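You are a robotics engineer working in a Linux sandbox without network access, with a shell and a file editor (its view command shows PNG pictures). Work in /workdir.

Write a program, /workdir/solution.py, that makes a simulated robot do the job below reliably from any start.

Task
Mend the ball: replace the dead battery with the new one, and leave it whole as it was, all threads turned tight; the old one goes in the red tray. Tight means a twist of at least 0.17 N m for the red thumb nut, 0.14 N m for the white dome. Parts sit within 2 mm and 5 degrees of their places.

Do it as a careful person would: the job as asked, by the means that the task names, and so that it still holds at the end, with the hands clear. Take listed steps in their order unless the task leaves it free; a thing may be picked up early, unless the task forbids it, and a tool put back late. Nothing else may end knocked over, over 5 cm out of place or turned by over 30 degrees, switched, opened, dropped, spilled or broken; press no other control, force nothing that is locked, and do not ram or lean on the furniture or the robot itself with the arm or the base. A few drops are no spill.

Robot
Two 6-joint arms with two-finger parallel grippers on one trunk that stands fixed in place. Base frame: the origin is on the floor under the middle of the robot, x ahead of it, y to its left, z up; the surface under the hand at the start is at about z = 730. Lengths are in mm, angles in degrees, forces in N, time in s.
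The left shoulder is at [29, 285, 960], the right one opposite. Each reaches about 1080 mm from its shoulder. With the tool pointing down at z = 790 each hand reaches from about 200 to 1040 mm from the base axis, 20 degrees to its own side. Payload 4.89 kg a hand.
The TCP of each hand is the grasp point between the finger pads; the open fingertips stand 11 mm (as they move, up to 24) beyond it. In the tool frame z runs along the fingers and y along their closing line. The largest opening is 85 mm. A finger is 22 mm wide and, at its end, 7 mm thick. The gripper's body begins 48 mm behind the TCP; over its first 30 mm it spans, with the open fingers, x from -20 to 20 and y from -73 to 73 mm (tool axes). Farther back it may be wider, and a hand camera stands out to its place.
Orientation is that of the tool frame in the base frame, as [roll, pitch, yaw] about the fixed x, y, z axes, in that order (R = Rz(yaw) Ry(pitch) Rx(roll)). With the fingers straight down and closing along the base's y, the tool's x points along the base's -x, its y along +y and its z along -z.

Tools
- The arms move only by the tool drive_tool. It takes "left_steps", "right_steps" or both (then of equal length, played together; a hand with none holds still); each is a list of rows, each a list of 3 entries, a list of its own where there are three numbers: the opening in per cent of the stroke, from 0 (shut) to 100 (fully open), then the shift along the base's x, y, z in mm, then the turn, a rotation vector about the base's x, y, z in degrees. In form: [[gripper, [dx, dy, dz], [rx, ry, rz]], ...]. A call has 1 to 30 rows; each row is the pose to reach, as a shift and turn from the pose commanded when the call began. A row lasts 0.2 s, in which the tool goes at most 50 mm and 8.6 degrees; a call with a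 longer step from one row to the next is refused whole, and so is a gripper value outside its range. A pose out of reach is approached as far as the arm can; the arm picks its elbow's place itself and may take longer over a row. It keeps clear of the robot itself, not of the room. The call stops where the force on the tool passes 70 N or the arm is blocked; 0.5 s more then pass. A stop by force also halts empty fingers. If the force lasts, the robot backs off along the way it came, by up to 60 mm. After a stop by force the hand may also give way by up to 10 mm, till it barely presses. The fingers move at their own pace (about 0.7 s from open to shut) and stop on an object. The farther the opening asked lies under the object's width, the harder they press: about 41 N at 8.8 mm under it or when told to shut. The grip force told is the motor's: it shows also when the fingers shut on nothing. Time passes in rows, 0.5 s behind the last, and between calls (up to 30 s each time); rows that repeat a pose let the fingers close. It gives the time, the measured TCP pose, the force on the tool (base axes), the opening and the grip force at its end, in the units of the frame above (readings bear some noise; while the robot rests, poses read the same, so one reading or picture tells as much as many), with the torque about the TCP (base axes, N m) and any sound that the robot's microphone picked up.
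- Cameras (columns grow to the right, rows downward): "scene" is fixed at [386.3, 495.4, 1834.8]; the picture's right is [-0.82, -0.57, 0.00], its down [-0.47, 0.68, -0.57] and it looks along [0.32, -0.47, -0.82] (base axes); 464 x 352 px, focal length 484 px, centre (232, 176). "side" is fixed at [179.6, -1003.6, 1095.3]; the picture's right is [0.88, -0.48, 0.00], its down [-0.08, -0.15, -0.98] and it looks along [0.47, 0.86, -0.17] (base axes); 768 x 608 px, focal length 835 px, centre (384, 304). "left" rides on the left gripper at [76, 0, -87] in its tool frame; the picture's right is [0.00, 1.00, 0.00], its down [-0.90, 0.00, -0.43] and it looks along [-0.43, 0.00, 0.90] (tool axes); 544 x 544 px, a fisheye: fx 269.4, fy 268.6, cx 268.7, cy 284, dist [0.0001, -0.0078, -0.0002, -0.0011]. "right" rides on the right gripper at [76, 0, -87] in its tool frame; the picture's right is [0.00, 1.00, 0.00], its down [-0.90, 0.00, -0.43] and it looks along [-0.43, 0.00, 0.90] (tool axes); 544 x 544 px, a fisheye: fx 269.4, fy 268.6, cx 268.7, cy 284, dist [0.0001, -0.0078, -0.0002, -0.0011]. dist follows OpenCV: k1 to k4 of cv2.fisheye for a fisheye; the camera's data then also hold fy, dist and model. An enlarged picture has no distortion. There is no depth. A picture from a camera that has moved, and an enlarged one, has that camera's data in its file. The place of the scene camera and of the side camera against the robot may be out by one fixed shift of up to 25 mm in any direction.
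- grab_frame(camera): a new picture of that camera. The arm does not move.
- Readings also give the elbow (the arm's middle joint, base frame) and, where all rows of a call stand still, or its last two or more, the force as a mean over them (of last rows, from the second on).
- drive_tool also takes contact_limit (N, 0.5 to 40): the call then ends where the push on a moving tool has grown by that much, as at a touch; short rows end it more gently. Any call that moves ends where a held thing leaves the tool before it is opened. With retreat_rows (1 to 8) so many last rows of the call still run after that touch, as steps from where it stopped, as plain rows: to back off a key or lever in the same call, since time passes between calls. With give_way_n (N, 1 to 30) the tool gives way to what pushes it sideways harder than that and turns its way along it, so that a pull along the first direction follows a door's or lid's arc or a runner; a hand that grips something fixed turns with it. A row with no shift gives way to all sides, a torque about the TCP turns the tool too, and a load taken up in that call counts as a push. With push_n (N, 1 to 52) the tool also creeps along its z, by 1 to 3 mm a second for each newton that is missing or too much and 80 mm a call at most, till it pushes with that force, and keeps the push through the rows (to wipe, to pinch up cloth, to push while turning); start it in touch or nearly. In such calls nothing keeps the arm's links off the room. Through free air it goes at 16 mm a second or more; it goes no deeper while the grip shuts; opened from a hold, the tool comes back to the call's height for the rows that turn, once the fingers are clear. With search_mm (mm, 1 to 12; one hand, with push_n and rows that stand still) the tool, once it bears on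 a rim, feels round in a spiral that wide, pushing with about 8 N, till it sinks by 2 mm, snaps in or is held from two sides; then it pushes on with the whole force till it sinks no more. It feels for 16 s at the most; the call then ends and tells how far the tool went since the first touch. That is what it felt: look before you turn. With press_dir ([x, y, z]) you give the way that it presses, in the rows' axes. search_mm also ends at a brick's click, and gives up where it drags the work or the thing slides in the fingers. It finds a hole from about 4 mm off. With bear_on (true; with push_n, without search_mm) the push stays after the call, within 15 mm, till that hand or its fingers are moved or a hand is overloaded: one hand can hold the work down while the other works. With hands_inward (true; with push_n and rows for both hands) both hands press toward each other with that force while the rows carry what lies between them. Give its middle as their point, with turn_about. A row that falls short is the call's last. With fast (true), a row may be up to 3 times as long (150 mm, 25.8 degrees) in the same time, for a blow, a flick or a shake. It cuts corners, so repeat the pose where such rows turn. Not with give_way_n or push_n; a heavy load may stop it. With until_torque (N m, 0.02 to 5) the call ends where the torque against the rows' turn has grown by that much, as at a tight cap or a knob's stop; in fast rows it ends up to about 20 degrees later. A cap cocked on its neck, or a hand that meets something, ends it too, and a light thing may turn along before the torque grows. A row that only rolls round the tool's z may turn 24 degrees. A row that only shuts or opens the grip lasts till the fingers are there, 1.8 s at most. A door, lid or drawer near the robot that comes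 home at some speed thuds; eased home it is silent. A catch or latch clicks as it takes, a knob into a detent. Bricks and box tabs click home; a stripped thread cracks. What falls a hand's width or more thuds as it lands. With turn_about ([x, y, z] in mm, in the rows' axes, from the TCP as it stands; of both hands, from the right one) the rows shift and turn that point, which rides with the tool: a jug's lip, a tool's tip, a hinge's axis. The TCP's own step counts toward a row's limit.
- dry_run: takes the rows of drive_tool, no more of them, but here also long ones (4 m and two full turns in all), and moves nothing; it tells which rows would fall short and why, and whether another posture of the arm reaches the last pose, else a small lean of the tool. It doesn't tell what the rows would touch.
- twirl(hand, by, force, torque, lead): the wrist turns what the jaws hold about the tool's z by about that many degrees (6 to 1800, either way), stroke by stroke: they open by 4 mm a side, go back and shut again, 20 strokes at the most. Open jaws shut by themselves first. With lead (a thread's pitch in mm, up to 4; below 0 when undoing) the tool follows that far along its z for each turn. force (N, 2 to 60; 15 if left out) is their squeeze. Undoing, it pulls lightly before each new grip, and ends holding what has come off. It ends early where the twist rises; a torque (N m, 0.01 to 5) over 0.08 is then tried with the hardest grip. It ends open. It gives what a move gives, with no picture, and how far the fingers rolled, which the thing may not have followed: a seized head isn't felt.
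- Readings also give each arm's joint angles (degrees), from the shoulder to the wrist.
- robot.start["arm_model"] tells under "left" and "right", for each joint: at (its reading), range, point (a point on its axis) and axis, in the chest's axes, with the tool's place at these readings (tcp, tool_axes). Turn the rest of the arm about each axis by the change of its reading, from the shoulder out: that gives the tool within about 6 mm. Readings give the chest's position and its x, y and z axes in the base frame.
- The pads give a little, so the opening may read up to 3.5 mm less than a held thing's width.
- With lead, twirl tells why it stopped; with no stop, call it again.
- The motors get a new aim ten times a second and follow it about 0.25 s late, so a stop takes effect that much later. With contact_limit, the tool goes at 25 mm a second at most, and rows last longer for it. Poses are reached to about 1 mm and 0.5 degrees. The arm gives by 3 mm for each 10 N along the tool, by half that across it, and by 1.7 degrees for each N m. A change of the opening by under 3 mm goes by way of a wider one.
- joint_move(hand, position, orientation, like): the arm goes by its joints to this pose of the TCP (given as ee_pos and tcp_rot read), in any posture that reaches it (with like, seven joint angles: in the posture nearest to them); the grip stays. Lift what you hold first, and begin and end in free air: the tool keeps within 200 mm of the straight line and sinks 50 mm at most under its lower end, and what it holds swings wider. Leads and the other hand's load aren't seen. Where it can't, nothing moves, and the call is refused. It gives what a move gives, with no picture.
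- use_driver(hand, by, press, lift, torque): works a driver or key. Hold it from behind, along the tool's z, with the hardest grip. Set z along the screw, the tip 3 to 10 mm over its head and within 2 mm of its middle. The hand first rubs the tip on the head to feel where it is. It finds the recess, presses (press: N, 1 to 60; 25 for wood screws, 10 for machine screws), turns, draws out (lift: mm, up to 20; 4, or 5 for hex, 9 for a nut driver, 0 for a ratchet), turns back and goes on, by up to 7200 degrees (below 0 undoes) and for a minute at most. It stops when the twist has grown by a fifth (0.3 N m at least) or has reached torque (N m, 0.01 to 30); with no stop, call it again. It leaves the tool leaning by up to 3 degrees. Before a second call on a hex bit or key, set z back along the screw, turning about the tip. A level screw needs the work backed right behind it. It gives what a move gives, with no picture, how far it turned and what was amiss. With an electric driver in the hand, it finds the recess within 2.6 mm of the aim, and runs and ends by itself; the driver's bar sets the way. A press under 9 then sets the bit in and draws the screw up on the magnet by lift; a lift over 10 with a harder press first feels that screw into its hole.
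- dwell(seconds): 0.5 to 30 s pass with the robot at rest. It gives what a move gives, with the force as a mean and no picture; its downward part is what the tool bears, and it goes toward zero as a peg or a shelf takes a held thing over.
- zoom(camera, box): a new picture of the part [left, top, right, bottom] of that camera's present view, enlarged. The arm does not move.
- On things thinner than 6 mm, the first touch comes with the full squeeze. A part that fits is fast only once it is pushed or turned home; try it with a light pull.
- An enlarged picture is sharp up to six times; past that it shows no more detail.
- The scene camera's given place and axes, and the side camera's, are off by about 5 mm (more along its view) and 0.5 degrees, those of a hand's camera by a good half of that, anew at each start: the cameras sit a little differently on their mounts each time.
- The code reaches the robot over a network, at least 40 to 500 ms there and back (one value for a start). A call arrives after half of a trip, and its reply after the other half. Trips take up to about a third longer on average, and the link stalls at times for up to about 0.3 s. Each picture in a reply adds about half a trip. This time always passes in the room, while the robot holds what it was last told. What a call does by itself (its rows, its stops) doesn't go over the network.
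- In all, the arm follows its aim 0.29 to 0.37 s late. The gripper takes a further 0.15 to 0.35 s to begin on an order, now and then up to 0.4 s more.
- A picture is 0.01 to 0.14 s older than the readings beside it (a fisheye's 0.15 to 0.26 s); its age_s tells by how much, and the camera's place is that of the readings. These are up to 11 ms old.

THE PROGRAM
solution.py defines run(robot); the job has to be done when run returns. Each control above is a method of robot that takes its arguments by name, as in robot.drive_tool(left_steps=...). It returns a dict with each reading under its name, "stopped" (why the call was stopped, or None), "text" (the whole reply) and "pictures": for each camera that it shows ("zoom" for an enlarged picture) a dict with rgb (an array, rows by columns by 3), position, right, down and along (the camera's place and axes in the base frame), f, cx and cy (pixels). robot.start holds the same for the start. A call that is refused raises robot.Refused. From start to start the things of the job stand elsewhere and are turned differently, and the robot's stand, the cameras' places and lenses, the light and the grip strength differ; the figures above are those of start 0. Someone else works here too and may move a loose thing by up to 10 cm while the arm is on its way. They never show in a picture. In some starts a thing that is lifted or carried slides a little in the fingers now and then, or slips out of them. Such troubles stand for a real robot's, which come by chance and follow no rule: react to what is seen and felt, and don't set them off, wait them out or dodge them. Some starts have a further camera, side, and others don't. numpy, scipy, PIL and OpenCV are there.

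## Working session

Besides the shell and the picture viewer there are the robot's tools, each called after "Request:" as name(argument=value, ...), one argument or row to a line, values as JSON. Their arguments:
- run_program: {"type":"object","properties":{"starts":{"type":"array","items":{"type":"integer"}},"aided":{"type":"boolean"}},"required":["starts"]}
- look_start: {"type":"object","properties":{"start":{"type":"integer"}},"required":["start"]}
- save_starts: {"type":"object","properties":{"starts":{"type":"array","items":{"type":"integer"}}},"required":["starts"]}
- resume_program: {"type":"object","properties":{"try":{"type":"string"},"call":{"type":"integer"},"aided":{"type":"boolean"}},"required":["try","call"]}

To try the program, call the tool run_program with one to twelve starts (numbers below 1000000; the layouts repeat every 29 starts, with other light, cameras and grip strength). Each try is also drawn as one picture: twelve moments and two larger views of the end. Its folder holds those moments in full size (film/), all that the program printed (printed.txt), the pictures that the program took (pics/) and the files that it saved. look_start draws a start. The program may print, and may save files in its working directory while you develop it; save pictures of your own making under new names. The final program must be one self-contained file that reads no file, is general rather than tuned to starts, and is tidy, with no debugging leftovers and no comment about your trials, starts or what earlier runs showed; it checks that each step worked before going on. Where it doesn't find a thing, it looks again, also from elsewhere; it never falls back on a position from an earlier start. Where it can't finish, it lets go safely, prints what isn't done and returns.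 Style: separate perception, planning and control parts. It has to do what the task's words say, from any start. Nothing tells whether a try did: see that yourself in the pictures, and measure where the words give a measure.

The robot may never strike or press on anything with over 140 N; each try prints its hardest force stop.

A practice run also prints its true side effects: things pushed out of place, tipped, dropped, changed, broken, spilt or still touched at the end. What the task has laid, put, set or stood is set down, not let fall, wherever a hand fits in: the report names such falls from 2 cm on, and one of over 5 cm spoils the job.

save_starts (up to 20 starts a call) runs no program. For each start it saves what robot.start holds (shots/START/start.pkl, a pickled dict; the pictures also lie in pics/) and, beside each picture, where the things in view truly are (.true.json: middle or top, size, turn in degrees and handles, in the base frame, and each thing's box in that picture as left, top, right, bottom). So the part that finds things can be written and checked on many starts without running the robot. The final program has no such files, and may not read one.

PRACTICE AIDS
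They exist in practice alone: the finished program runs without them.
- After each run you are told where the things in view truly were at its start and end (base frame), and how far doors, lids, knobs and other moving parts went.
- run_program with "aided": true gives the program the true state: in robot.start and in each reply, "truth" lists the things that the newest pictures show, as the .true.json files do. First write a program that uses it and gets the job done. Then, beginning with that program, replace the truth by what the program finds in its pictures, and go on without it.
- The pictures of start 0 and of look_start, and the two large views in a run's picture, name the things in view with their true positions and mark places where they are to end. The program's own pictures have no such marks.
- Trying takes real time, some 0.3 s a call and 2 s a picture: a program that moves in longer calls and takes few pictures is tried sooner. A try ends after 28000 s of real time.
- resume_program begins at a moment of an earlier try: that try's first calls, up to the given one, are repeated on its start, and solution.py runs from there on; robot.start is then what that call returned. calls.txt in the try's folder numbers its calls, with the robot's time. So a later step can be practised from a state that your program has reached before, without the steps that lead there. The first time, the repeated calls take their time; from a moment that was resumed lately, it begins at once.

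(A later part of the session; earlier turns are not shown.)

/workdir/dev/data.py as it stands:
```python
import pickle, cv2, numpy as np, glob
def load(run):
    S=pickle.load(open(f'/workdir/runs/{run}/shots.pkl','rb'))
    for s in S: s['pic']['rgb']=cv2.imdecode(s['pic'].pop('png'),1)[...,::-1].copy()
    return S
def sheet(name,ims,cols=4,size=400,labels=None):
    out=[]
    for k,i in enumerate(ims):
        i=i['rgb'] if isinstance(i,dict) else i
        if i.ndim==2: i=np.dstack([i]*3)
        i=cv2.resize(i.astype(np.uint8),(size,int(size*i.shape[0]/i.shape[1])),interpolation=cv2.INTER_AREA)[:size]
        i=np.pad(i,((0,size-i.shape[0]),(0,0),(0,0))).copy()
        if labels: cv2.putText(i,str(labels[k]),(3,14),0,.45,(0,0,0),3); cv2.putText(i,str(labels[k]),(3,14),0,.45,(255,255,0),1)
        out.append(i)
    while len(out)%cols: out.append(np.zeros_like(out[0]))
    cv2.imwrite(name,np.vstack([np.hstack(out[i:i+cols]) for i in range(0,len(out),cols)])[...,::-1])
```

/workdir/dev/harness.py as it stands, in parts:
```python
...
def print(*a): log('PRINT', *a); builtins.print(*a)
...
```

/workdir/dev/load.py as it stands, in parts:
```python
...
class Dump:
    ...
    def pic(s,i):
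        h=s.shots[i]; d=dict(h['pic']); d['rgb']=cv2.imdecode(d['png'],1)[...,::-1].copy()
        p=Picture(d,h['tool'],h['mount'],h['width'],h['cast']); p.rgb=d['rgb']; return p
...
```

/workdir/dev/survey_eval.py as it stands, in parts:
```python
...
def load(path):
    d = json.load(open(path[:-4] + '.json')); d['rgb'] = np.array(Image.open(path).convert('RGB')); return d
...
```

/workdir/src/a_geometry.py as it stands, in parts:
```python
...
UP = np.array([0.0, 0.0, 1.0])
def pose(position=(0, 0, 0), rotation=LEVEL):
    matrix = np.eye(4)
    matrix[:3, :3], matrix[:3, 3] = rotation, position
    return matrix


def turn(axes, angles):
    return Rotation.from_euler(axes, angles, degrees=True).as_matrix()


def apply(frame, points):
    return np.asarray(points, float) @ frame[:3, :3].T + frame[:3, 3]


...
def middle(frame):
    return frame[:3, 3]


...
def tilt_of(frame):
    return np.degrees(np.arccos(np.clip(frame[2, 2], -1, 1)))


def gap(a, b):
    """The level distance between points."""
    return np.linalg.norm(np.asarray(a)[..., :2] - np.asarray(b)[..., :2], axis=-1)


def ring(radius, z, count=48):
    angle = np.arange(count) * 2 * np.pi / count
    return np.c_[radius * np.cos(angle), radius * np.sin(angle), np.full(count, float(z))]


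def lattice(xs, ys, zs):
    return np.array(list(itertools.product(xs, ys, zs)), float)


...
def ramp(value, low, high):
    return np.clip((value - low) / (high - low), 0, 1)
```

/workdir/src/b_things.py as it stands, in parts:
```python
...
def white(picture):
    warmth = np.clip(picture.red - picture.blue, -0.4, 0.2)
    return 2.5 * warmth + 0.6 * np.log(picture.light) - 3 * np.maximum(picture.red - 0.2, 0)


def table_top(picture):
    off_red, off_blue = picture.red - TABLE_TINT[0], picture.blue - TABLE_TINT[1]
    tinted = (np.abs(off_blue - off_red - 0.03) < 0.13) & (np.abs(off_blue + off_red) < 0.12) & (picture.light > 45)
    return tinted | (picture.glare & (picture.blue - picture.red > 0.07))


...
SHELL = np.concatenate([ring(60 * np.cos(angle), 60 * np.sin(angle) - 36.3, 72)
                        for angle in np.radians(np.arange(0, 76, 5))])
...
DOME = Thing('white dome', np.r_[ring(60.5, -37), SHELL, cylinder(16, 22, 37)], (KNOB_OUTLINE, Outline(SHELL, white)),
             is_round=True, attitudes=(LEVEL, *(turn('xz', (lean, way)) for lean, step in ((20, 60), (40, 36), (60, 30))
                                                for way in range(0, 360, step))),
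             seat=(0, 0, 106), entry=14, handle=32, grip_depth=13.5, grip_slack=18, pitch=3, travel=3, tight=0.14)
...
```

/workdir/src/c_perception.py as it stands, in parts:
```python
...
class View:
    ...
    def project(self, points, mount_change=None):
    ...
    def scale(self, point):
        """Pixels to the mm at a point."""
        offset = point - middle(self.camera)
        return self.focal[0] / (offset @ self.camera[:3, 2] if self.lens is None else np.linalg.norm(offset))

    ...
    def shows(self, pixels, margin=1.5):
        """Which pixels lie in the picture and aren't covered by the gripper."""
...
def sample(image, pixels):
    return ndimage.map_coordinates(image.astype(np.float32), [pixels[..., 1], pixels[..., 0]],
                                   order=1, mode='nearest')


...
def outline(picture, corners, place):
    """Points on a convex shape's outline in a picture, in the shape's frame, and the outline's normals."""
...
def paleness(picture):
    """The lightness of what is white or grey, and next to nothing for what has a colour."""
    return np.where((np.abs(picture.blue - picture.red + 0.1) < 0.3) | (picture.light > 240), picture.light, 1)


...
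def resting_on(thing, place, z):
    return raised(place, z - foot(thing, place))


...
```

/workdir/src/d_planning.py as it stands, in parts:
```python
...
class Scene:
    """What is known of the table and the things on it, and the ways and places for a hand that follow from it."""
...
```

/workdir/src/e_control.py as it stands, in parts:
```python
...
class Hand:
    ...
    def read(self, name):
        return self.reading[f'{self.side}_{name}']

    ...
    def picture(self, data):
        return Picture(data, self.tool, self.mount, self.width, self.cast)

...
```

View /tmp/v/o.png

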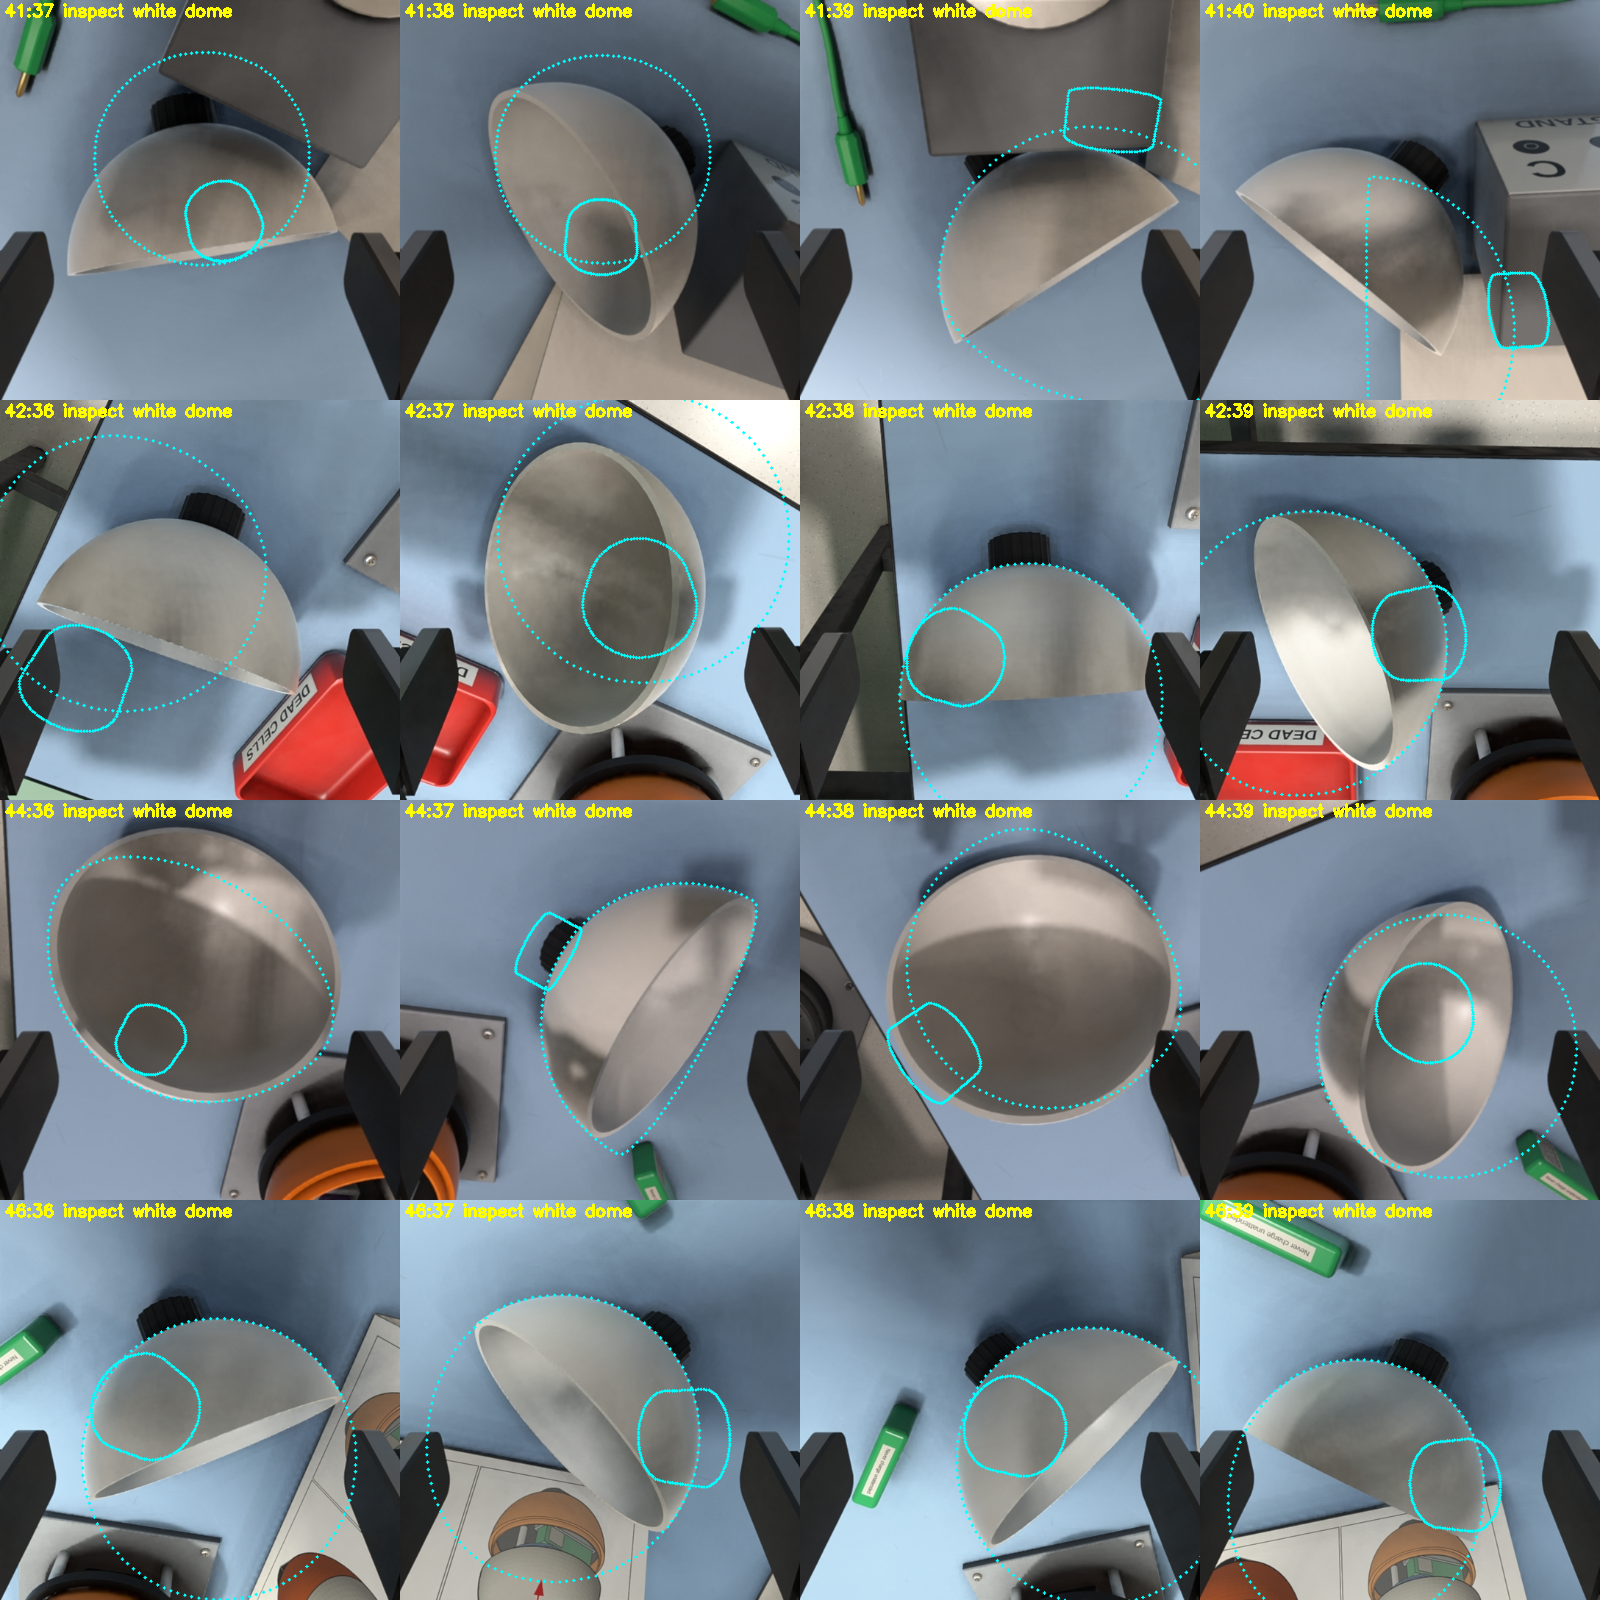

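```bash
cd /workdir; cat > dev/bowl_eval.py <<'E'
exec(open('/workdir/dev/load.py').read())
import time, os
OVER=[turn('xz',(129,w)) for w in range(0,360,30)]
def bowl_scores(pictures, spots, z, attitudes=OVER):
    shell = SHELL[::23]
    masks = [(paleness(p) > 45, table_top(p)) for p in pictures]
    out=[]
    for att in attitudes:
        place = resting_on(DOME, pose(rotation=att), z)
        inner, outer = (apply(place, (shell + 13*UP) * k - 13*UP) for k in (0.92, 1.35))
        sc=[]
        for p,(pale,table) in zip(pictures,masks):
            a=sample(pale,p.project(spots[:,None]+inner)).mean(axis=1); b=sample(table,p.project(spots[:,None]+outer)).mean(axis=1)
            sc.append(a+0.5*b)
        out.append(np.mean(sc,axis=0))
    return np.array(out)
if __name__=='__main__':
  for run in sys.argv[1:]:
    D=Dump(run); print(run)
    for i,s in enumerate(D.shots):
        if s['tag']!='glance' or s['ball'] is None: continue
        p=D.pic(i); t=D.shots[-1]['truth']['white dome'] if i>25 and 'start302' not in run and run[:3]=='044' else s['truth']['white dome']
        g=ndimage.binary_dilation(D.scene['ground'],iterations=5); sc=Scene(s['ball'])
        spots=sc.spots[::2,::2][g[::2,::2]]
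        t0=time.time(); S=bowl_scores([p],spots,s['ball'][2,3]); dt=time.time()-t0
        near=gap(spots,t['centre'])<45; best=S.max(axis=0); k=np.argmax(np.where(near,best,0)); f=np.argmax(np.where(gap(spots,t['centre'])>80,best,0))
        print(i,'tilt',t['tilt'],'load',s['load'] and s['load'][0],'true %.2f'%best[k],(spots[k]-t['centre'])[:2],'way',30*np.argmax(S[:,k]),'| false %.2f'%best[f],(spots[f]-middle(s['ball']))[:2].round(),'%.1fs'%dt)
E
python3 dev/bowl_eval.py 044_start141 044_start142 044_start143 044_start144 044_start146 044_start302
```

```text
044_start141
5 tilt 0 load None true 1.23 [ -1. -42.] way 0 | false 1.14 [-212.   23.] 1.3s
10 tilt 0 load None true 1.23 [-25. -10.] way 300 | false 1.50 [-108. -113.] 1.3s
12 tilt 0 load None true 1.18 [ -1. -42.] way 0 | false 1.24 [151. 350.] 1.3s
17 tilt 0 load None true 1.20 [-33.   6.] way 270 | false 1.13 [-233.  -98.] 1.3s
18 tilt 0 load None true 1.20 [-33.  22.] way 240 | false 1.14 [-225.  -90.] 1.4s
27 tilt 129 load white dome true 0.71 [43. -4.] way 300 | false 1.22 [-17. -34.] 1.3s
28 tilt 129 load None true 1.18 [ 3. -4.] way 210 | false 1.20 [103. 110.] 1.3s
29 tilt 129 load None true 1.25 [ -5. -20.] way 300 | false 1.15 [-225. -106.] 1.3s
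30 tilt 129 load None true 1.18 [  3. -44.] way 300 | false 1.15 [87. 86.] 1.3s
31 tilt 129 load None true 1.20 [-5. 12.] way 270 | false 1.15 [  95. -186.] 1.3s
32 tilt 129 load None true 1.20 [ -5. -36.] way 330 | false 1.19 [167. 110.] 1.4s
33 tilt 129 load None true 0.72 [ 19. -36.] way 330 | false 1.15 [-217.  -26.] 1.3s
34 tilt 129 load None true 1.24 [ -5. -20.] way 300 | false 1.20 [175. 358.] 1.3s
35 tilt 129 load None true 1.20 [-5. -4.] way 240 | false 1.19 [ 95. 102.] 1.4s
36 tilt 129 load None true 1.14 [ 27. -20.] way 300 | false 1.50 [-129. -226.] 1.4s
41 tilt 129 load None true 1.19 [3. 4.] way 210 | false 1.18 [ 87. 118.] 1.4s
044_start142
5 tilt 0 load None true 1.22 [-15. -30.] way 330 | false 1.21 [269. 346.] 1.6s
10 tilt 0 load None true 1.22 [ 1. 42.] way 180 | false 1.17 [-211.  -62.] 1.6s
12 tilt 0 load None true 1.37 [-15.  10.] way 0 | false 1.50 [-127. -134.] 1.5s
17 tilt 0 load None true 1.20 [25. 34.] way 150 | false 1.23 [ 201. -390.] 1.1s
26 tilt 129 load white dome true 0.56 [37. 18.] way 0 | false 1.23 [ 41. -14.] 1.1s
27 tilt 129 load None true 1.27 [5. 2.] way 180 | false 1.19 [161. 354.] 1.2s
28 tilt 129 load None true 1.21 [5. 2.] way 180 | false 1.19 [153. 362.] 1.1s
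29 tilt 129 load None true 1.23 [5. 2.] way 180 | false 1.25 [ 121. -166.] 1.3s
30 tilt 129 load None true 1.23 [5. 2.] way 180 | false 1.18 [129. 378.] 1.2s
31 tilt 129 load None true 1.08 [-3.  2.] way 120 | false 1.17 [ 137. -190.] 1.1s
32 tilt 129 load None true 1.23 [21. -6.] way 120 | false 1.17 [ 145. -254.] 1.1s
33 tilt 129 load None true 1.23 [5. 2.] way 180 | false 1.23 [177. 354.] 1.2s
34 tilt 129 load None true 1.14 [ 21. -38.] way 90 | false 1.25 [ 209. -438.] 1.2s
35 tilt 129 load None true 1.30 [ 29. -22.] way 90 | false 1.24 [137. 370.] 1.2s
40 tilt 129 load None true 1.20 [-19. -14.] way 240 | false 1.16 [ 33. 514.] 1.1s
044_start143
5 tilt 0 load None true 1.19 [ 19. -38.] way 30 | false 1.15 [-205. -182.] 1.1s
10 tilt 0 load None true 1.20 [-13.  42.] way 210 | false 1.16 [-213.  -62.] 1.2s
12 tilt 0 load None true 1.21 [ 11. -38.] way 30 | false 1.17 [ 131. -158.] 1.1s
17 tilt 0 load None true 1.19 [35. 26.] way 120 | false 1.21 [-213.  322.] 1.1s
26 tilt 129 load white dome true 0.51 [28. 30.] way 0 | false 1.19 [43. 10.] 1.3s
27 tilt 129 load None true 1.25 [-4. -2.] way 210 | false 1.21 [211. 354.] 1.4s
28 tilt 129 load None true 1.21 [-4. -2.] way 210 | false 1.22 [131. 378.] 1.4s
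29 tilt 129 load None true 1.17 [-4. -2.] way 210 | false 1.20 [-141. -318.] 1.1s
30 tilt 129 load None true 1.25 [  4. -34.] way 0 | false 1.25 [ 131. -182.] 1.1s
31 tilt 129 load None true 0.98 [ 28. -18.] way 150 | false 1.15 [-221.   26.] 1.1s
32 tilt 129 load None true 1.26 [20. -2.] way 150 | false 1.21 [ 139. -182.] 1.1s
33 tilt 129 load None true 1.20 [-4. -2.] way 210 | false 1.26 [147. 354.] 1.1s
34 tilt 129 load None true 1.05 [ 12. -42.] way 90 | false 1.21 [ 115. -326.] 1.1s
35 tilt 129 load None true 1.28 [ 28. -34.] way 60 | false 1.22 [ 131. -190.] 1.2s
40 tilt 129 load None true 1.22 [-4. -2.] way 210 | false 1.10 [-125. -318.] 1.2s
044_start144
5 tilt 0 load None true 1.21 [  1. -42.] way 0 | false 1.21 [142. -94.] 1.5s
10 tilt 0 load None true 1.19 [25. 30.] way 150 | false 1.21 [150. -94.] 1.5s
12 tilt 0 load None true 1.19 [  9. -34.] way 0 | false 1.22 [ 153. -114.] 1.6s
17 tilt 0 load None true 1.21 [ 9. 38.] way 150 | false 1.17 [-231. -106.] 1.5s
26 tilt 129 load white dome true 0.63 [-37.  -8.] way 120 | false 1.20 [ 153. -114.] 1.6s
27 tilt 129 load None true 1.30 [3. 0.] way 0 | false 1.21 [ 137. -106.] 1.6s
28 tilt 129 load None true 1.25 [3. 0.] way 0 | false 1.20 [145. 358.] 1.5s
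29 tilt 129 load None true 1.29 [3. 0.] way 0 | false 1.20 [153. 230.] 1.5s
30 tilt 129 load None true 1.23 [-21.  16.] way 300 | false 1.22 [ 137. -122.] 1.6s
31 tilt 129 load None true 1.27 [19.  0.] way 30 | false 1.16 [-223.  262.] 1.6s
32 tilt 129 load None true 1.14 [11.  8.] way 0 | false 1.23 [ 153. -130.] 1.5s
33 tilt 129 load None true 1.23 [3. 0.] way 0 | false 1.24 [145. 358.] 1.5s
34 tilt 129 load None true 1.29 [27. 32.] way 120 | false 1.22 [ 121. -338.] 1.6s
35 tilt 129 load None true 1.15 [27. 16.] way 60 | false 1.20 [145. 350.] 1.6s
40 tilt 129 load None true 1.22 [-5.  0.] way 330 | false 1.21 [ 17. 470.] 1.6s
044_start146
5 tilt 0 load None true 1.21 [-13. -40.] way 330 | false 1.23 [ 135. -135.] 1.7s
10 tilt 0 load None true 1.20 [35. 16.] way 90 | false 1.22 [-217.  313.] 1.7s
12 tilt 0 load None true 1.20 [ 35. -24.] way 60 | false 1.16 [ 123. -128.] 1.7s
17 tilt 0 load None true 1.21 [ 3. 40.] way 180 | false 1.17 [-221.  128.] 1.7s
26 tilt 129 load white dome true 0.49 [ 43. -13.] way 270 | false 1.20 [-13. -32.] 1.7s
27 tilt 129 load None true 1.25 [3. 3.] way 210 | false 1.27 [-197.  528.] 1.7s
28 tilt 129 load None true 1.30 [-5. -5.] way 240 | false 1.50 [-133. -176.] 1.6s
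29 tilt 129 load None true 1.25 [-5. -5.] way 240 | false 1.46 [-101.  544.] 1.7s
30 tilt 129 load None true 1.28 [ -5. -13.] way 270 | false 1.22 [ 115. -136.] 1.6s
31 tilt 129 load None true 1.28 [-5. -5.] way 240 | false 1.19 [115. -80.] 1.7s
32 tilt 129 load None true 1.30 [ -5. -37.] way 300 | false 1.23 [ 131. -144.] 1.8s
33 tilt 129 load None true 1.28 [3. 3.] way 210 | false 1.26 [179. 368.] 1.7s
34 tilt 129 load None true 1.23 [-5. -5.] way 240 | false 1.20 [ 139. -320.] 1.7s
35 tilt 129 load None true 1.19 [-13.  -5.] way 270 | false 1.23 [ 107. -128.] 1.7s
40 tilt 129 load None true 1.18 [ -5. -13.] way 240 | false 1.20 [-237.  304.] 1.5s
044_start302
5 tilt 0 load None true 1.21 [  1. -42.] way 0 | false 1.22 [ 112. -142.] 0.9s
10 tilt 0 load None true 1.21 [ 1. 38.] way 180 | false 1.18 [-208.  306.] 0.9s
12 tilt 0 load None true 1.20 [ 33. -26.] way 60 | false 1.16 [185. 350.] 1.3s
17 tilt 0 load None true 1.22 [-15.  38.] way 210 | false 1.14 [-223.  134.] 1.2s
18 tilt 0 load None true 1.21 [-15.  38.] way 210 | false 1.15 [-223.  126.] 1.0s
27 tilt 0 load white dome true 1.20 [-23. -34.] way 330 | false 1.15 [161. 350.] 1.0s
37 tilt 0 load red thumb nut true 1.05 [ 24. -32.] way 90 | false 1.17 [169. 350.] 1.0s
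45 tilt 0 load deck true 1.19 [-16. -40.] way 330 | false 1.19 [  97. -138.] 1.0s
```

```bash
cd /workdir; cat > dev/bowl_eval.py <<'E'
exec(open('/workdir/dev/load.py').read())
import time, os
def scores(picture, spots, ri=20, ro=82):
    inner, outer = (picture.project(spots[:, None] + ring(r, 0, 24)) for r in (ri, ro))
    return (sample(paleness(picture) > 45, inner).mean(axis=1) ** 4 * sample(table_top(picture), outer).mean(axis=1) * picture.shows(inner, 4).all(axis=1))
if __name__=='__main__':
  for run in sys.argv[1:]:
    D=Dump(run); print(run)
    for i,s in enumerate(D.shots):
        if s['tag']!='glance' or s['ball'] is None or s['load']: continue
        p=D.pic(i); t=D.shots[-1]['truth']['white dome'] if i>25 and 'start302' not in run and run[:3]=='044' else s['truth']['white dome']
        spots=lattice(range(450,1050,8),range(-600,600,8),(778,))
        t0=time.time(); best=scores(p,spots); dt=time.time()-t0
        near=gap(spots,t['centre'])<45; k=np.argmax(np.where(near,best,0)); f=np.argmax(np.where(gap(spots,t['centre'])>80,best,0))
        c=spots[(gap(spots,spots[k])<40)&(best>0.85*best[k])].mean(axis=0) if best[k]>0 else spots[k]
        print(i,'tilt',t['tilt'],'true %.2f'%best[k],(c-t['centre'])[:2].round(),'| false %.2f'%best[f],(spots[f]-middle(s['ball']))[:2].round(),'%.1fs'%dt)
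E
python3 dev/bowl_eval.py 044_start141 044_start142 044_start143 044_start144 044_start146 2>&1
```

```text
044_start141
5 tilt 0 true 0.60 [-32.  10.] | false 0.39 [  16. -185.] 0.2s
10 tilt 0 true 0.69 [-10.  17.] | false 0.83 [ -80. -177.] 0.2s
12 tilt 0 true 0.64 [-21. -29.] | false 0.71 [131. 310.] 0.1s
17 tilt 0 true 0.67 [-26.  22.] | false 0.48 [131.  94.] 0.1s
18 tilt 0 true 0.67 [-31.  15.] | false 0.50 [123.  94.] 0.1s
28 tilt 129 true 0.71 [ -0. -21.] | false 0.61 [139. 174.] 0.1s
29 tilt 129 true 0.71 [  4. -44.] | false 0.41 [-221.  -74.] 0.2s
30 tilt 129 true 0.54 [-17.  -8.] | false 0.50 [115.  94.] 0.1s
31 tilt 129 true 0.62 [  3. -58.] | false 0.69 [ 59. 278.] 0.1s
32 tilt 129 true 0.74 [  4. -34.] | false 0.54 [107. 110.] 0.1s
33 tilt 129 true 0.00 [ -481. -1052.] | false 0.39 [-125. -338.] 0.1s
34 tilt 129 true 0.67 [  7. -51.] | false 0.49 [123. 110.] 0.1s
35 tilt 129 true 0.77 [ -1. -29.] | false 0.54 [ 99. 118.] 0.1s
36 tilt 129 true 0.00 [ -481. -1052.] | false 0.81 [-109. -234.] 0.1s
41 tilt 129 true 0.83 [-14. -31.] | false 0.50 [ 43. 478.] 0.1s
044_start142
5 tilt 0 true 0.68 [  2. -11.] | false 0.51 [177. 306.] 0.2s
10 tilt 0 true 0.71 [-12.  18.] | false 0.56 [137. 106.] 0.2s
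12 tilt 0 true 0.77 [-1. 12.] | false 0.92 [-91. -62.] 0.2s
17 tilt 0 true 0.75 [ 0. 16.] | false 0.51 [133. 114.] 0.1s
27 tilt 129 true 0.79 [  7. -15.] | false 0.50 [125. 106.] 0.1s
28 tilt 129 true 0.79 [12. -9.] | false 0.58 [125. 338.] 0.2s
29 tilt 129 true 0.83 [13. -9.] | false 0.54 [125. 106.] 0.1s
30 tilt 129 true 0.79 [  4. -21.] | false 0.58 [117. 314.] 0.1s
31 tilt 129 true 0.59 [ 28. -22.] | false 0.58 [133. 114.] 0.1s
32 tilt 129 true 0.75 [ 17. -15.] | false 0.50 [ 133. -222.] 0.1s
33 tilt 129 true 0.79 [ 14. -14.] | false 0.58 [125. 330.] 0.1s
34 tilt 129 true 0.05 [41. 18.] | false 0.54 [ 53. 450.] 0.1s
35 tilt 129 true 0.71 [  6. -17.] | false 0.54 [ 125. -230.] 0.1s
40 tilt 129 true 0.67 [  6. -14.] | false 0.45 [-251.   58.] 0.1s
044_start143
5 tilt 0 true 0.67 [  6. -22.] | false 0.50 [135. 170.] 0.1s
10 tilt 0 true 0.68 [-13.  31.] | false 0.42 [143. 146.] 0.1s
12 tilt 0 true 0.75 [-2.  0.] | false 0.50 [ 127. -150.] 0.1s
17 tilt 0 true 0.68 [ 5. 19.] | false 0.50 [ 135. -166.] 0.1s
27 tilt 129 true 0.84 [  7. -14.] | false 0.63 [119. 330.] 0.1s
28 tilt 129 true 0.79 [ 10. -10.] | false 0.61 [135. 338.] 0.1s
29 tilt 129 true 0.79 [10. -4.] | false 0.53 [127. 186.] 0.1s
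30 tilt 129 true 0.83 [  8. -21.] | false 0.62 [119. 322.] 0.1s
31 tilt 129 true 0.54 [ 30. -12.] | false 0.58 [135. 178.] 0.1s
32 tilt 129 true 0.79 [ 13. -16.] | false 0.62 [ 127. -190.] 0.1s
33 tilt 129 true 0.79 [ 13. -10.] | false 0.50 [119. 178.] 0.1s
34 tilt 129 true 0.03 [45. 19.] | false 0.58 [127. 186.] 0.1s
35 tilt 129 true 0.75 [  5. -15.] | false 0.67 [ 127. -198.] 0.1s
40 tilt 129 true 0.67 [  2. -11.] | false 0.43 [-249.   26.] 0.1s
044_start144
5 tilt 0 true 0.73 [-8. -5.] | false 0.58 [ 138. -118.] 0.1s
10 tilt 0 true 0.67 [-4. 28.] | false 0.54 [ 154. -118.] 0.1s
12 tilt 0 true 0.67 [ 16. -13.] | false 0.58 [ 141. -122.] 0.1s
17 tilt 0 true 0.67 [-16.  24.] | false 0.44 [-211.  126.] 0.1s
27 tilt 129 true 1.00 [ 6. 16.] | false 0.54 [ 125. -114.] 0.1s
28 tilt 129 true 1.00 [13. 11.] | false 0.55 [ 45. 422.] 0.1s
29 tilt 129 true 1.00 [ 6. 18.] | false 0.54 [ 45. 438.] 0.1s
30 tilt 129 true 1.00 [11. 14.] | false 0.62 [ 117. -130.] 0.1s
31 tilt 129 true 0.88 [15. 22.] | false 0.54 [173. 246.] 0.1s
32 tilt 129 true 0.74 [24. 19.] | false 0.63 [ 133. -130.] 0.1s
33 tilt 129 true 0.92 [21.  5.] | false 0.50 [ 53. 422.] 0.1s
34 tilt 129 true 0.92 [ 3. 15.] | false 0.54 [ 53. 422.] 0.1s
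35 tilt 129 true 0.40 [ 31. -16.] | false 0.41 [ -43. -354.] 0.1s
40 tilt 129 true 0.77 [-3. 21.] | false 0.58 [ 13. 422.] 0.1s
044_start146
5 tilt 0 true 0.75 [ 5. 15.] | false 0.54 [ 139. -143.] 0.1s
10 tilt 0 true 0.67 [ 0. 34.] | false 0.56 [ 187. -175.] 0.1s
12 tilt 0 true 0.64 [  5. -14.] | false 0.50 [ 135. -120.] 0.1s
17 tilt 0 true 0.67 [-12.  28.] | false 0.46 [-201.  144.] 0.1s
27 tilt 129 true 0.97 [-8. -9.] | false 0.54 [151. 368.] 0.1s
28 tilt 129 true 0.73 [11.  2.] | false 0.92 [-113.  120.] 0.1s
29 tilt 129 true 0.75 [  0. -10.] | false 1.00 [-113.  472.] 0.1s
30 tilt 129 true 0.62 [ -2. -23.] | false 0.58 [ 119. -144.] 0.1s
31 tilt 129 true 0.92 [-5. -7.] | false 0.48 [175. 240.] 0.1s
32 tilt 129 true 0.63 [  3. -31.] | false 0.62 [ 127. -152.] 0.1s
33 tilt 129 true 0.73 [ -4. -14.] | false 0.41 [-217.  -96.] 0.1s
34 tilt 129 true 0.79 [  3. -10.] | false 0.54 [ 55. 456.] 0.1s
35 tilt 129 true 0.49 [ 13. -29.] | false 0.60 [ 119. -160.] 0.1s
40 tilt 129 true 0.71 [-0. -4.] | false 0.41 [ 55. 472.] 0.2s
```

```bash
cd /workdir; cat > dev/bowl_eval.py <<'E'
exec(open('/workdir/dev/load.py').read())
import time, os
OVER=[turn('xz',(129,w)) for w in range(0,360,20)]+[turn('x',180)]
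def overturned(pictures, points, z, reach=36, step=6, probe=5):
    shifts = lattice(*[range(-reach, reach+1, step)] * 2, (0,))
    images = [cv2.GaussianBlur(white(p), (0, 0), 1.5) for p in pictures]
    found = []
    for point, attitude in itertools.product(points, OVER):
        place, contrast = resting_on(DOME, pose(point, attitude), z), 0
        for picture, image in zip(pictures, images):
            edge, normals = outline(picture, SHELL, place)
            pixels, aside = picture.project(apply(place, edge[::2]) + shifts[:, None]), normals[::2] * probe * picture.scale(middle(place))
            contrast += ramp(sample(image, pixels - aside) - sample(image, pixels + aside), 0.1, 0.4).mean(axis=1) / len(pictures)
        found.append((contrast.max(), pose(shifts[np.argmax(contrast)]) @ place))
    return sorted(found, key=lambda pair: -pair[0])
def way(place): return np.degrees(np.arctan2(place[1,2],place[0,2]))
if __name__=='__main__':
  for run in sys.argv[1:]:
    D=Dump(run); print(run)
    for i,s in enumerate(D.shots):
        if s['tag']!='glance' or s['ball'] is None or s['load']: continue
        p=D.pic(i); t=D.shots[-1]['truth']['white dome'] if i>25 and 'start302' not in run and run[:3]=='044' else s['truth']['white dome']
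        spots=middle(s['ball'])+lattice(range(-200,130,40),range(-320,500,40),(48,))
        px=p.project(spots); spots=spots[(sample(paleness(p),px)>45)&p.shows(px,4)]
        t0=time.time(); F=overturned([p],spots,s['ball'][2,3],reach=24); dt=time.time()-t0
        tr=next((f for f in F if gap(middle(f[1]),t['centre'])<45),(0,np.eye(4))); fa=next(f for f in F if gap(middle(f[1]),t['centre'])>80)
        print(i,'tilt',t['tilt'],'true %.2f'%tr[0],(middle(tr[1])-t['centre']).round(),'way %.0f %.0f'%(way(tr[1]),tilt_of(tr[1])),'| false %.2f'%fa[0],(middle(fa[1])-middle(s['ball']))[:2].round(),len(spots),'%.1fs'%dt)
E
for s in 141 142 143 144 146; do python3 dev/bowl_eval.py 044_start$s > /tmp/v/b$s.txt 2>&1 & done; wait; cat /tmp/v/b14?.txt
```

```text
044_start141
5 tilt 0 true 0.57 [  1.  11. -69.] way -90 180 | false 0.55 [ 126. -200.] 27 3.5s
10 tilt 0 true 0.56 [ 29. -19. -69.] way -30 129 | false 0.52 [ -74. -224.] 49 6.2s
12 tilt 0 true 0.62 [ -0.   0. -69.] way -90 180 | false 0.57 [138. -86.] 41 5.0s
17 tilt 0 true 0.54 [  6.   0. -69.] way -90 180 | false 0.58 [  86. -286.] 35 3.4s
18 tilt 0 true 0.49 [-18.  34. -69.] way 110 129 | false 0.58 [  80. -286.] 31 2.7s
28 tilt 129 true 0.86 [-2. -8.  1.] way 130 129 | false 0.51 [-212.  114.] 73 7.7s
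29 tilt 129 true 0.67 [ -8. -18.   1.] way 170 129 | false 0.66 [-224.  206.] 63 6.1s
30 tilt 129 true 0.70 [-4. -2.  1.] way 130 129 | false 0.58 [120.  62.] 38 3.5s
31 tilt 129 true 0.53 [ -2. -42.   1.] way -130 129 | false 0.57 [104.  86.] 32 2.6s
32 tilt 129 true 0.74 [4. 4. 1.] way 110 129 | false 0.64 [-28.  16.] 38 3.2s
33 tilt 129 true 0.00 [-931. -452. -766.] way 0 0 | false 0.59 [-224. -338.] 43 2.9s
34 tilt 129 true 0.63 [ -8. -18.   1.] way 170 129 | false 0.73 [ -98. -326.] 45 1.3s
35 tilt 129 true 0.86 [ 2. -2.  1.] way 130 129 | false 0.68 [-28.  -6.] 51 1.4s
36 tilt 129 true 0.00 [-931. -452. -766.] way 0 0 | false 0.64 [-224. -108.] 54 1.5s
41 tilt 129 true 0.83 [-2. -2.  1.] way 130 129 | false 0.55 [ 40. 504.] 18 0.5s
044_start142
5 tilt 0 true 0.84 [ -4.  -0. -69.] way -90 180 | false 0.61 [-218.   86.] 33 4.2s
10 tilt 0 true 0.86 [  2.  -6. -69.] way -90 180 | false 0.73 [-224.  166.] 21 2.5s
12 tilt 0 true 0.68 [ -0.   0. -69.] way -90 180 | false 0.52 [-224. -160.] 35 4.6s
17 tilt 0 true 0.61 [ -6.  -6. -69.] way -90 180 | false 0.52 [-224. -104.] 29 3.1s
27 tilt 129 true 0.97 [6. 0. 1.] way 90 129 | false 0.67 [-56. -18.] 23 2.0s
28 tilt 129 true 0.90 [-0. -4.  1.] way 90 129 | false 0.60 [-172. -320.] 47 3.8s
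29 tilt 129 true 0.99 [-0.  0.  1.] way 90 129 | false 0.63 [ 104. -132.] 37 4.1s
30 tilt 129 true 0.90 [-0. -4.  1.] way 90 129 | false 0.61 [104.  80.] 36 3.4s
31 tilt 129 true 0.66 [4. 6. 1.] way 90 129 | false 0.69 [  0. -22.] 33 3.1s
32 tilt 129 true 1.00 [-0. -4.  1.] way 90 129 | false 0.56 [-224. -338.] 35 3.6s
33 tilt 129 true 0.81 [4. 2. 1.] way 90 129 | false 0.69 [ -98. -332.] 36 3.2s
34 tilt 129 true 0.65 [22.  0.  1.] way 30 129 | false 0.66 [-224.  108.] 44 3.7s
35 tilt 129 true 0.73 [ 4. -4.  1.] way 90 129 | false 0.56 [ 144. -264.] 44 3.9s
40 tilt 129 true 0.96 [-0.  0.  1.] way 90 129 | false 0.69 [132. 418.] 17 1.2s
044_start143
5 tilt 0 true 0.61 [  4.  -6. -69.] way -90 180 | false 0.53 [-200.   80.] 26 3.4s
10 tilt 0 true 0.73 [  4.  -0. -69.] way -90 180 | false 0.72 [-224.  166.] 19 2.6s
12 tilt 0 true 0.81 [ -0.   0. -69.] way -90 180 | false 0.55 [ 144. -182.] 25 3.3s
17 tilt 0 true 0.62 [ -0.   0. -69.] way -90 180 | false 0.59 [-224.  -80.] 32 4.0s
27 tilt 129 true 1.00 [-3. -4.  1.] way 110 129 | false 0.71 [114. -28.] 27 2.7s
28 tilt 129 true 0.96 [1. 2. 1.] way 110 129 | false 0.67 [-224.  184.] 46 4.3s
29 tilt 129 true 1.00 [-3. -4.  1.] way 110 129 | false 0.84 [ 126. -154.] 34 2.9s
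30 tilt 129 true 1.00 [-3. -4.  1.] way 110 129 | false 0.66 [104. 144.] 34 3.8s
31 tilt 129 true 0.64 [ 1. -4.  1.] way 110 129 | false 0.58 [-28.  16.] 32 3.1s
32 tilt 129 true 1.00 [-3. -4.  1.] way 110 129 | false 0.65 [-154. -344.] 40 3.9s
33 tilt 129 true 0.90 [-3. -4.  1.] way 110 129 | false 0.71 [-108. -332.] 35 3.2s
34 tilt 129 true 0.55 [19. 12.  1.] way 30 129 | false 0.66 [-188.  486.] 41 3.8s
35 tilt 129 true 0.89 [-3. -4.  1.] way 110 129 | false 0.57 [144. -64.] 41 3.6s
40 tilt 129 true 1.00 [ 1. -4.  1.] way 110 129 | false 0.49 [ -96. -326.] 12 1.1s
044_start144
5 tilt 0 true 0.74 [  1.   2. -69.] way -90 180 | false 0.57 [-224. -154.] 22 2.7s
10 tilt 0 true 0.67 [  1.  -4. -69.] way -90 180 | false 0.59 [-224. -114.] 23 3.0s
12 tilt 0 true 0.57 [ -6.  18. -69.] way -90 180 | false 0.61 [-212.  184.] 29 3.7s
17 tilt 0 true 0.64 [ -6.   0. -69.] way -90 180 | false 0.58 [144. 172.] 22 2.9s
27 tilt 129 true 0.99 [2. 0. 1.] way -90 129 | false 0.72 [132. 114.] 18 2.0s
28 tilt 129 true 0.95 [-4.  0.  1.] way -110 129 | false 0.66 [-224.  224.] 51 4.9s
29 tilt 129 true 1.00 [2. 0. 1.] way -90 129 | false 0.55 [ 46. 498.] 33 2.6s
30 tilt 129 true 0.98 [2. 0. 1.] way -90 129 | false 0.63 [138. 182.] 26 2.4s
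31 tilt 129 true 1.00 [-4.  0.  1.] way -110 129 | false 0.62 [144. 372.] 35 3.6s
32 tilt 129 true 0.92 [-4.  6.  1.] way -110 129 | false 0.65 [-224. -332.] 36 3.5s
33 tilt 129 true 0.95 [8. 0. 1.] way -90 129 | false 0.72 [ -98. -326.] 41 3.9s
34 tilt 129 true 1.00 [2. 0. 1.] way -90 129 | false 0.67 [-224.  400.] 49 4.8s
35 tilt 129 true 0.69 [18.  0.  1.] way -30 129 | false 0.64 [-224.  -92.] 38 3.2s
40 tilt 129 true 0.96 [2. 0. 1.] way -90 129 | false 0.53 [138. 400.] 23 2.2s
044_start146
5 tilt 0 true 0.60 [ -4. -25. -69.] way -110 129 | false 0.55 [-224. -160.] 25 3.2s
10 tilt 0 true 0.59 [-16.  -7. -69.] way -90 180 | false 0.59 [-224. -126.] 27 3.5s
12 tilt 0 true 0.59 [ 28.  -6. -69.] way -10 129 | false 0.61 [-218.  178.] 36 4.4s
17 tilt 0 true 0.57 [ 24.  18. -69.] way 50 129 | false 0.68 [-224.  148.] 20 2.4s
27 tilt 129 true 1.00 [ 0. -1.  1.] way 130 129 | false 0.55 [-16.  56.] 28 2.5s
28 tilt 129 true 0.94 [-2.  3.  1.] way 130 129 | false 0.62 [-224.  206.] 103 9.7s
29 tilt 129 true 0.85 [ 0. -1.  1.] way 130 129 | false 0.65 [-28. -18.] 47 4.7s
30 tilt 129 true 0.85 [-2. -1.  1.] way 130 129 | false 0.66 [138. 144.] 42 4.2s
31 tilt 129 true 1.00 [ 0. -1.  1.] way 130 129 | false 0.65 [-28. -16.] 35 3.3s
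32 tilt 129 true 1.00 [ 0. -7.  1.] way 130 129 | false 0.67 [-184. -344.] 41 3.7s
33 tilt 129 true 0.96 [-2.  3.  1.] way 130 129 | false 0.73 [-104. -332.] 43 3.7s
34 tilt 129 true 0.91 [-2. -1.  1.] way 130 129 | false 0.65 [-188.  464.] 50 2.2s
35 tilt 129 true 0.66 [-2. -1.  1.] way 130 129 | false 0.64 [-224. -108.] 41 1.4s
40 tilt 129 true 0.76 [-2. -1.  1.] way 130 129 | false 0.65 [114.  92.] 28 0.9s
```

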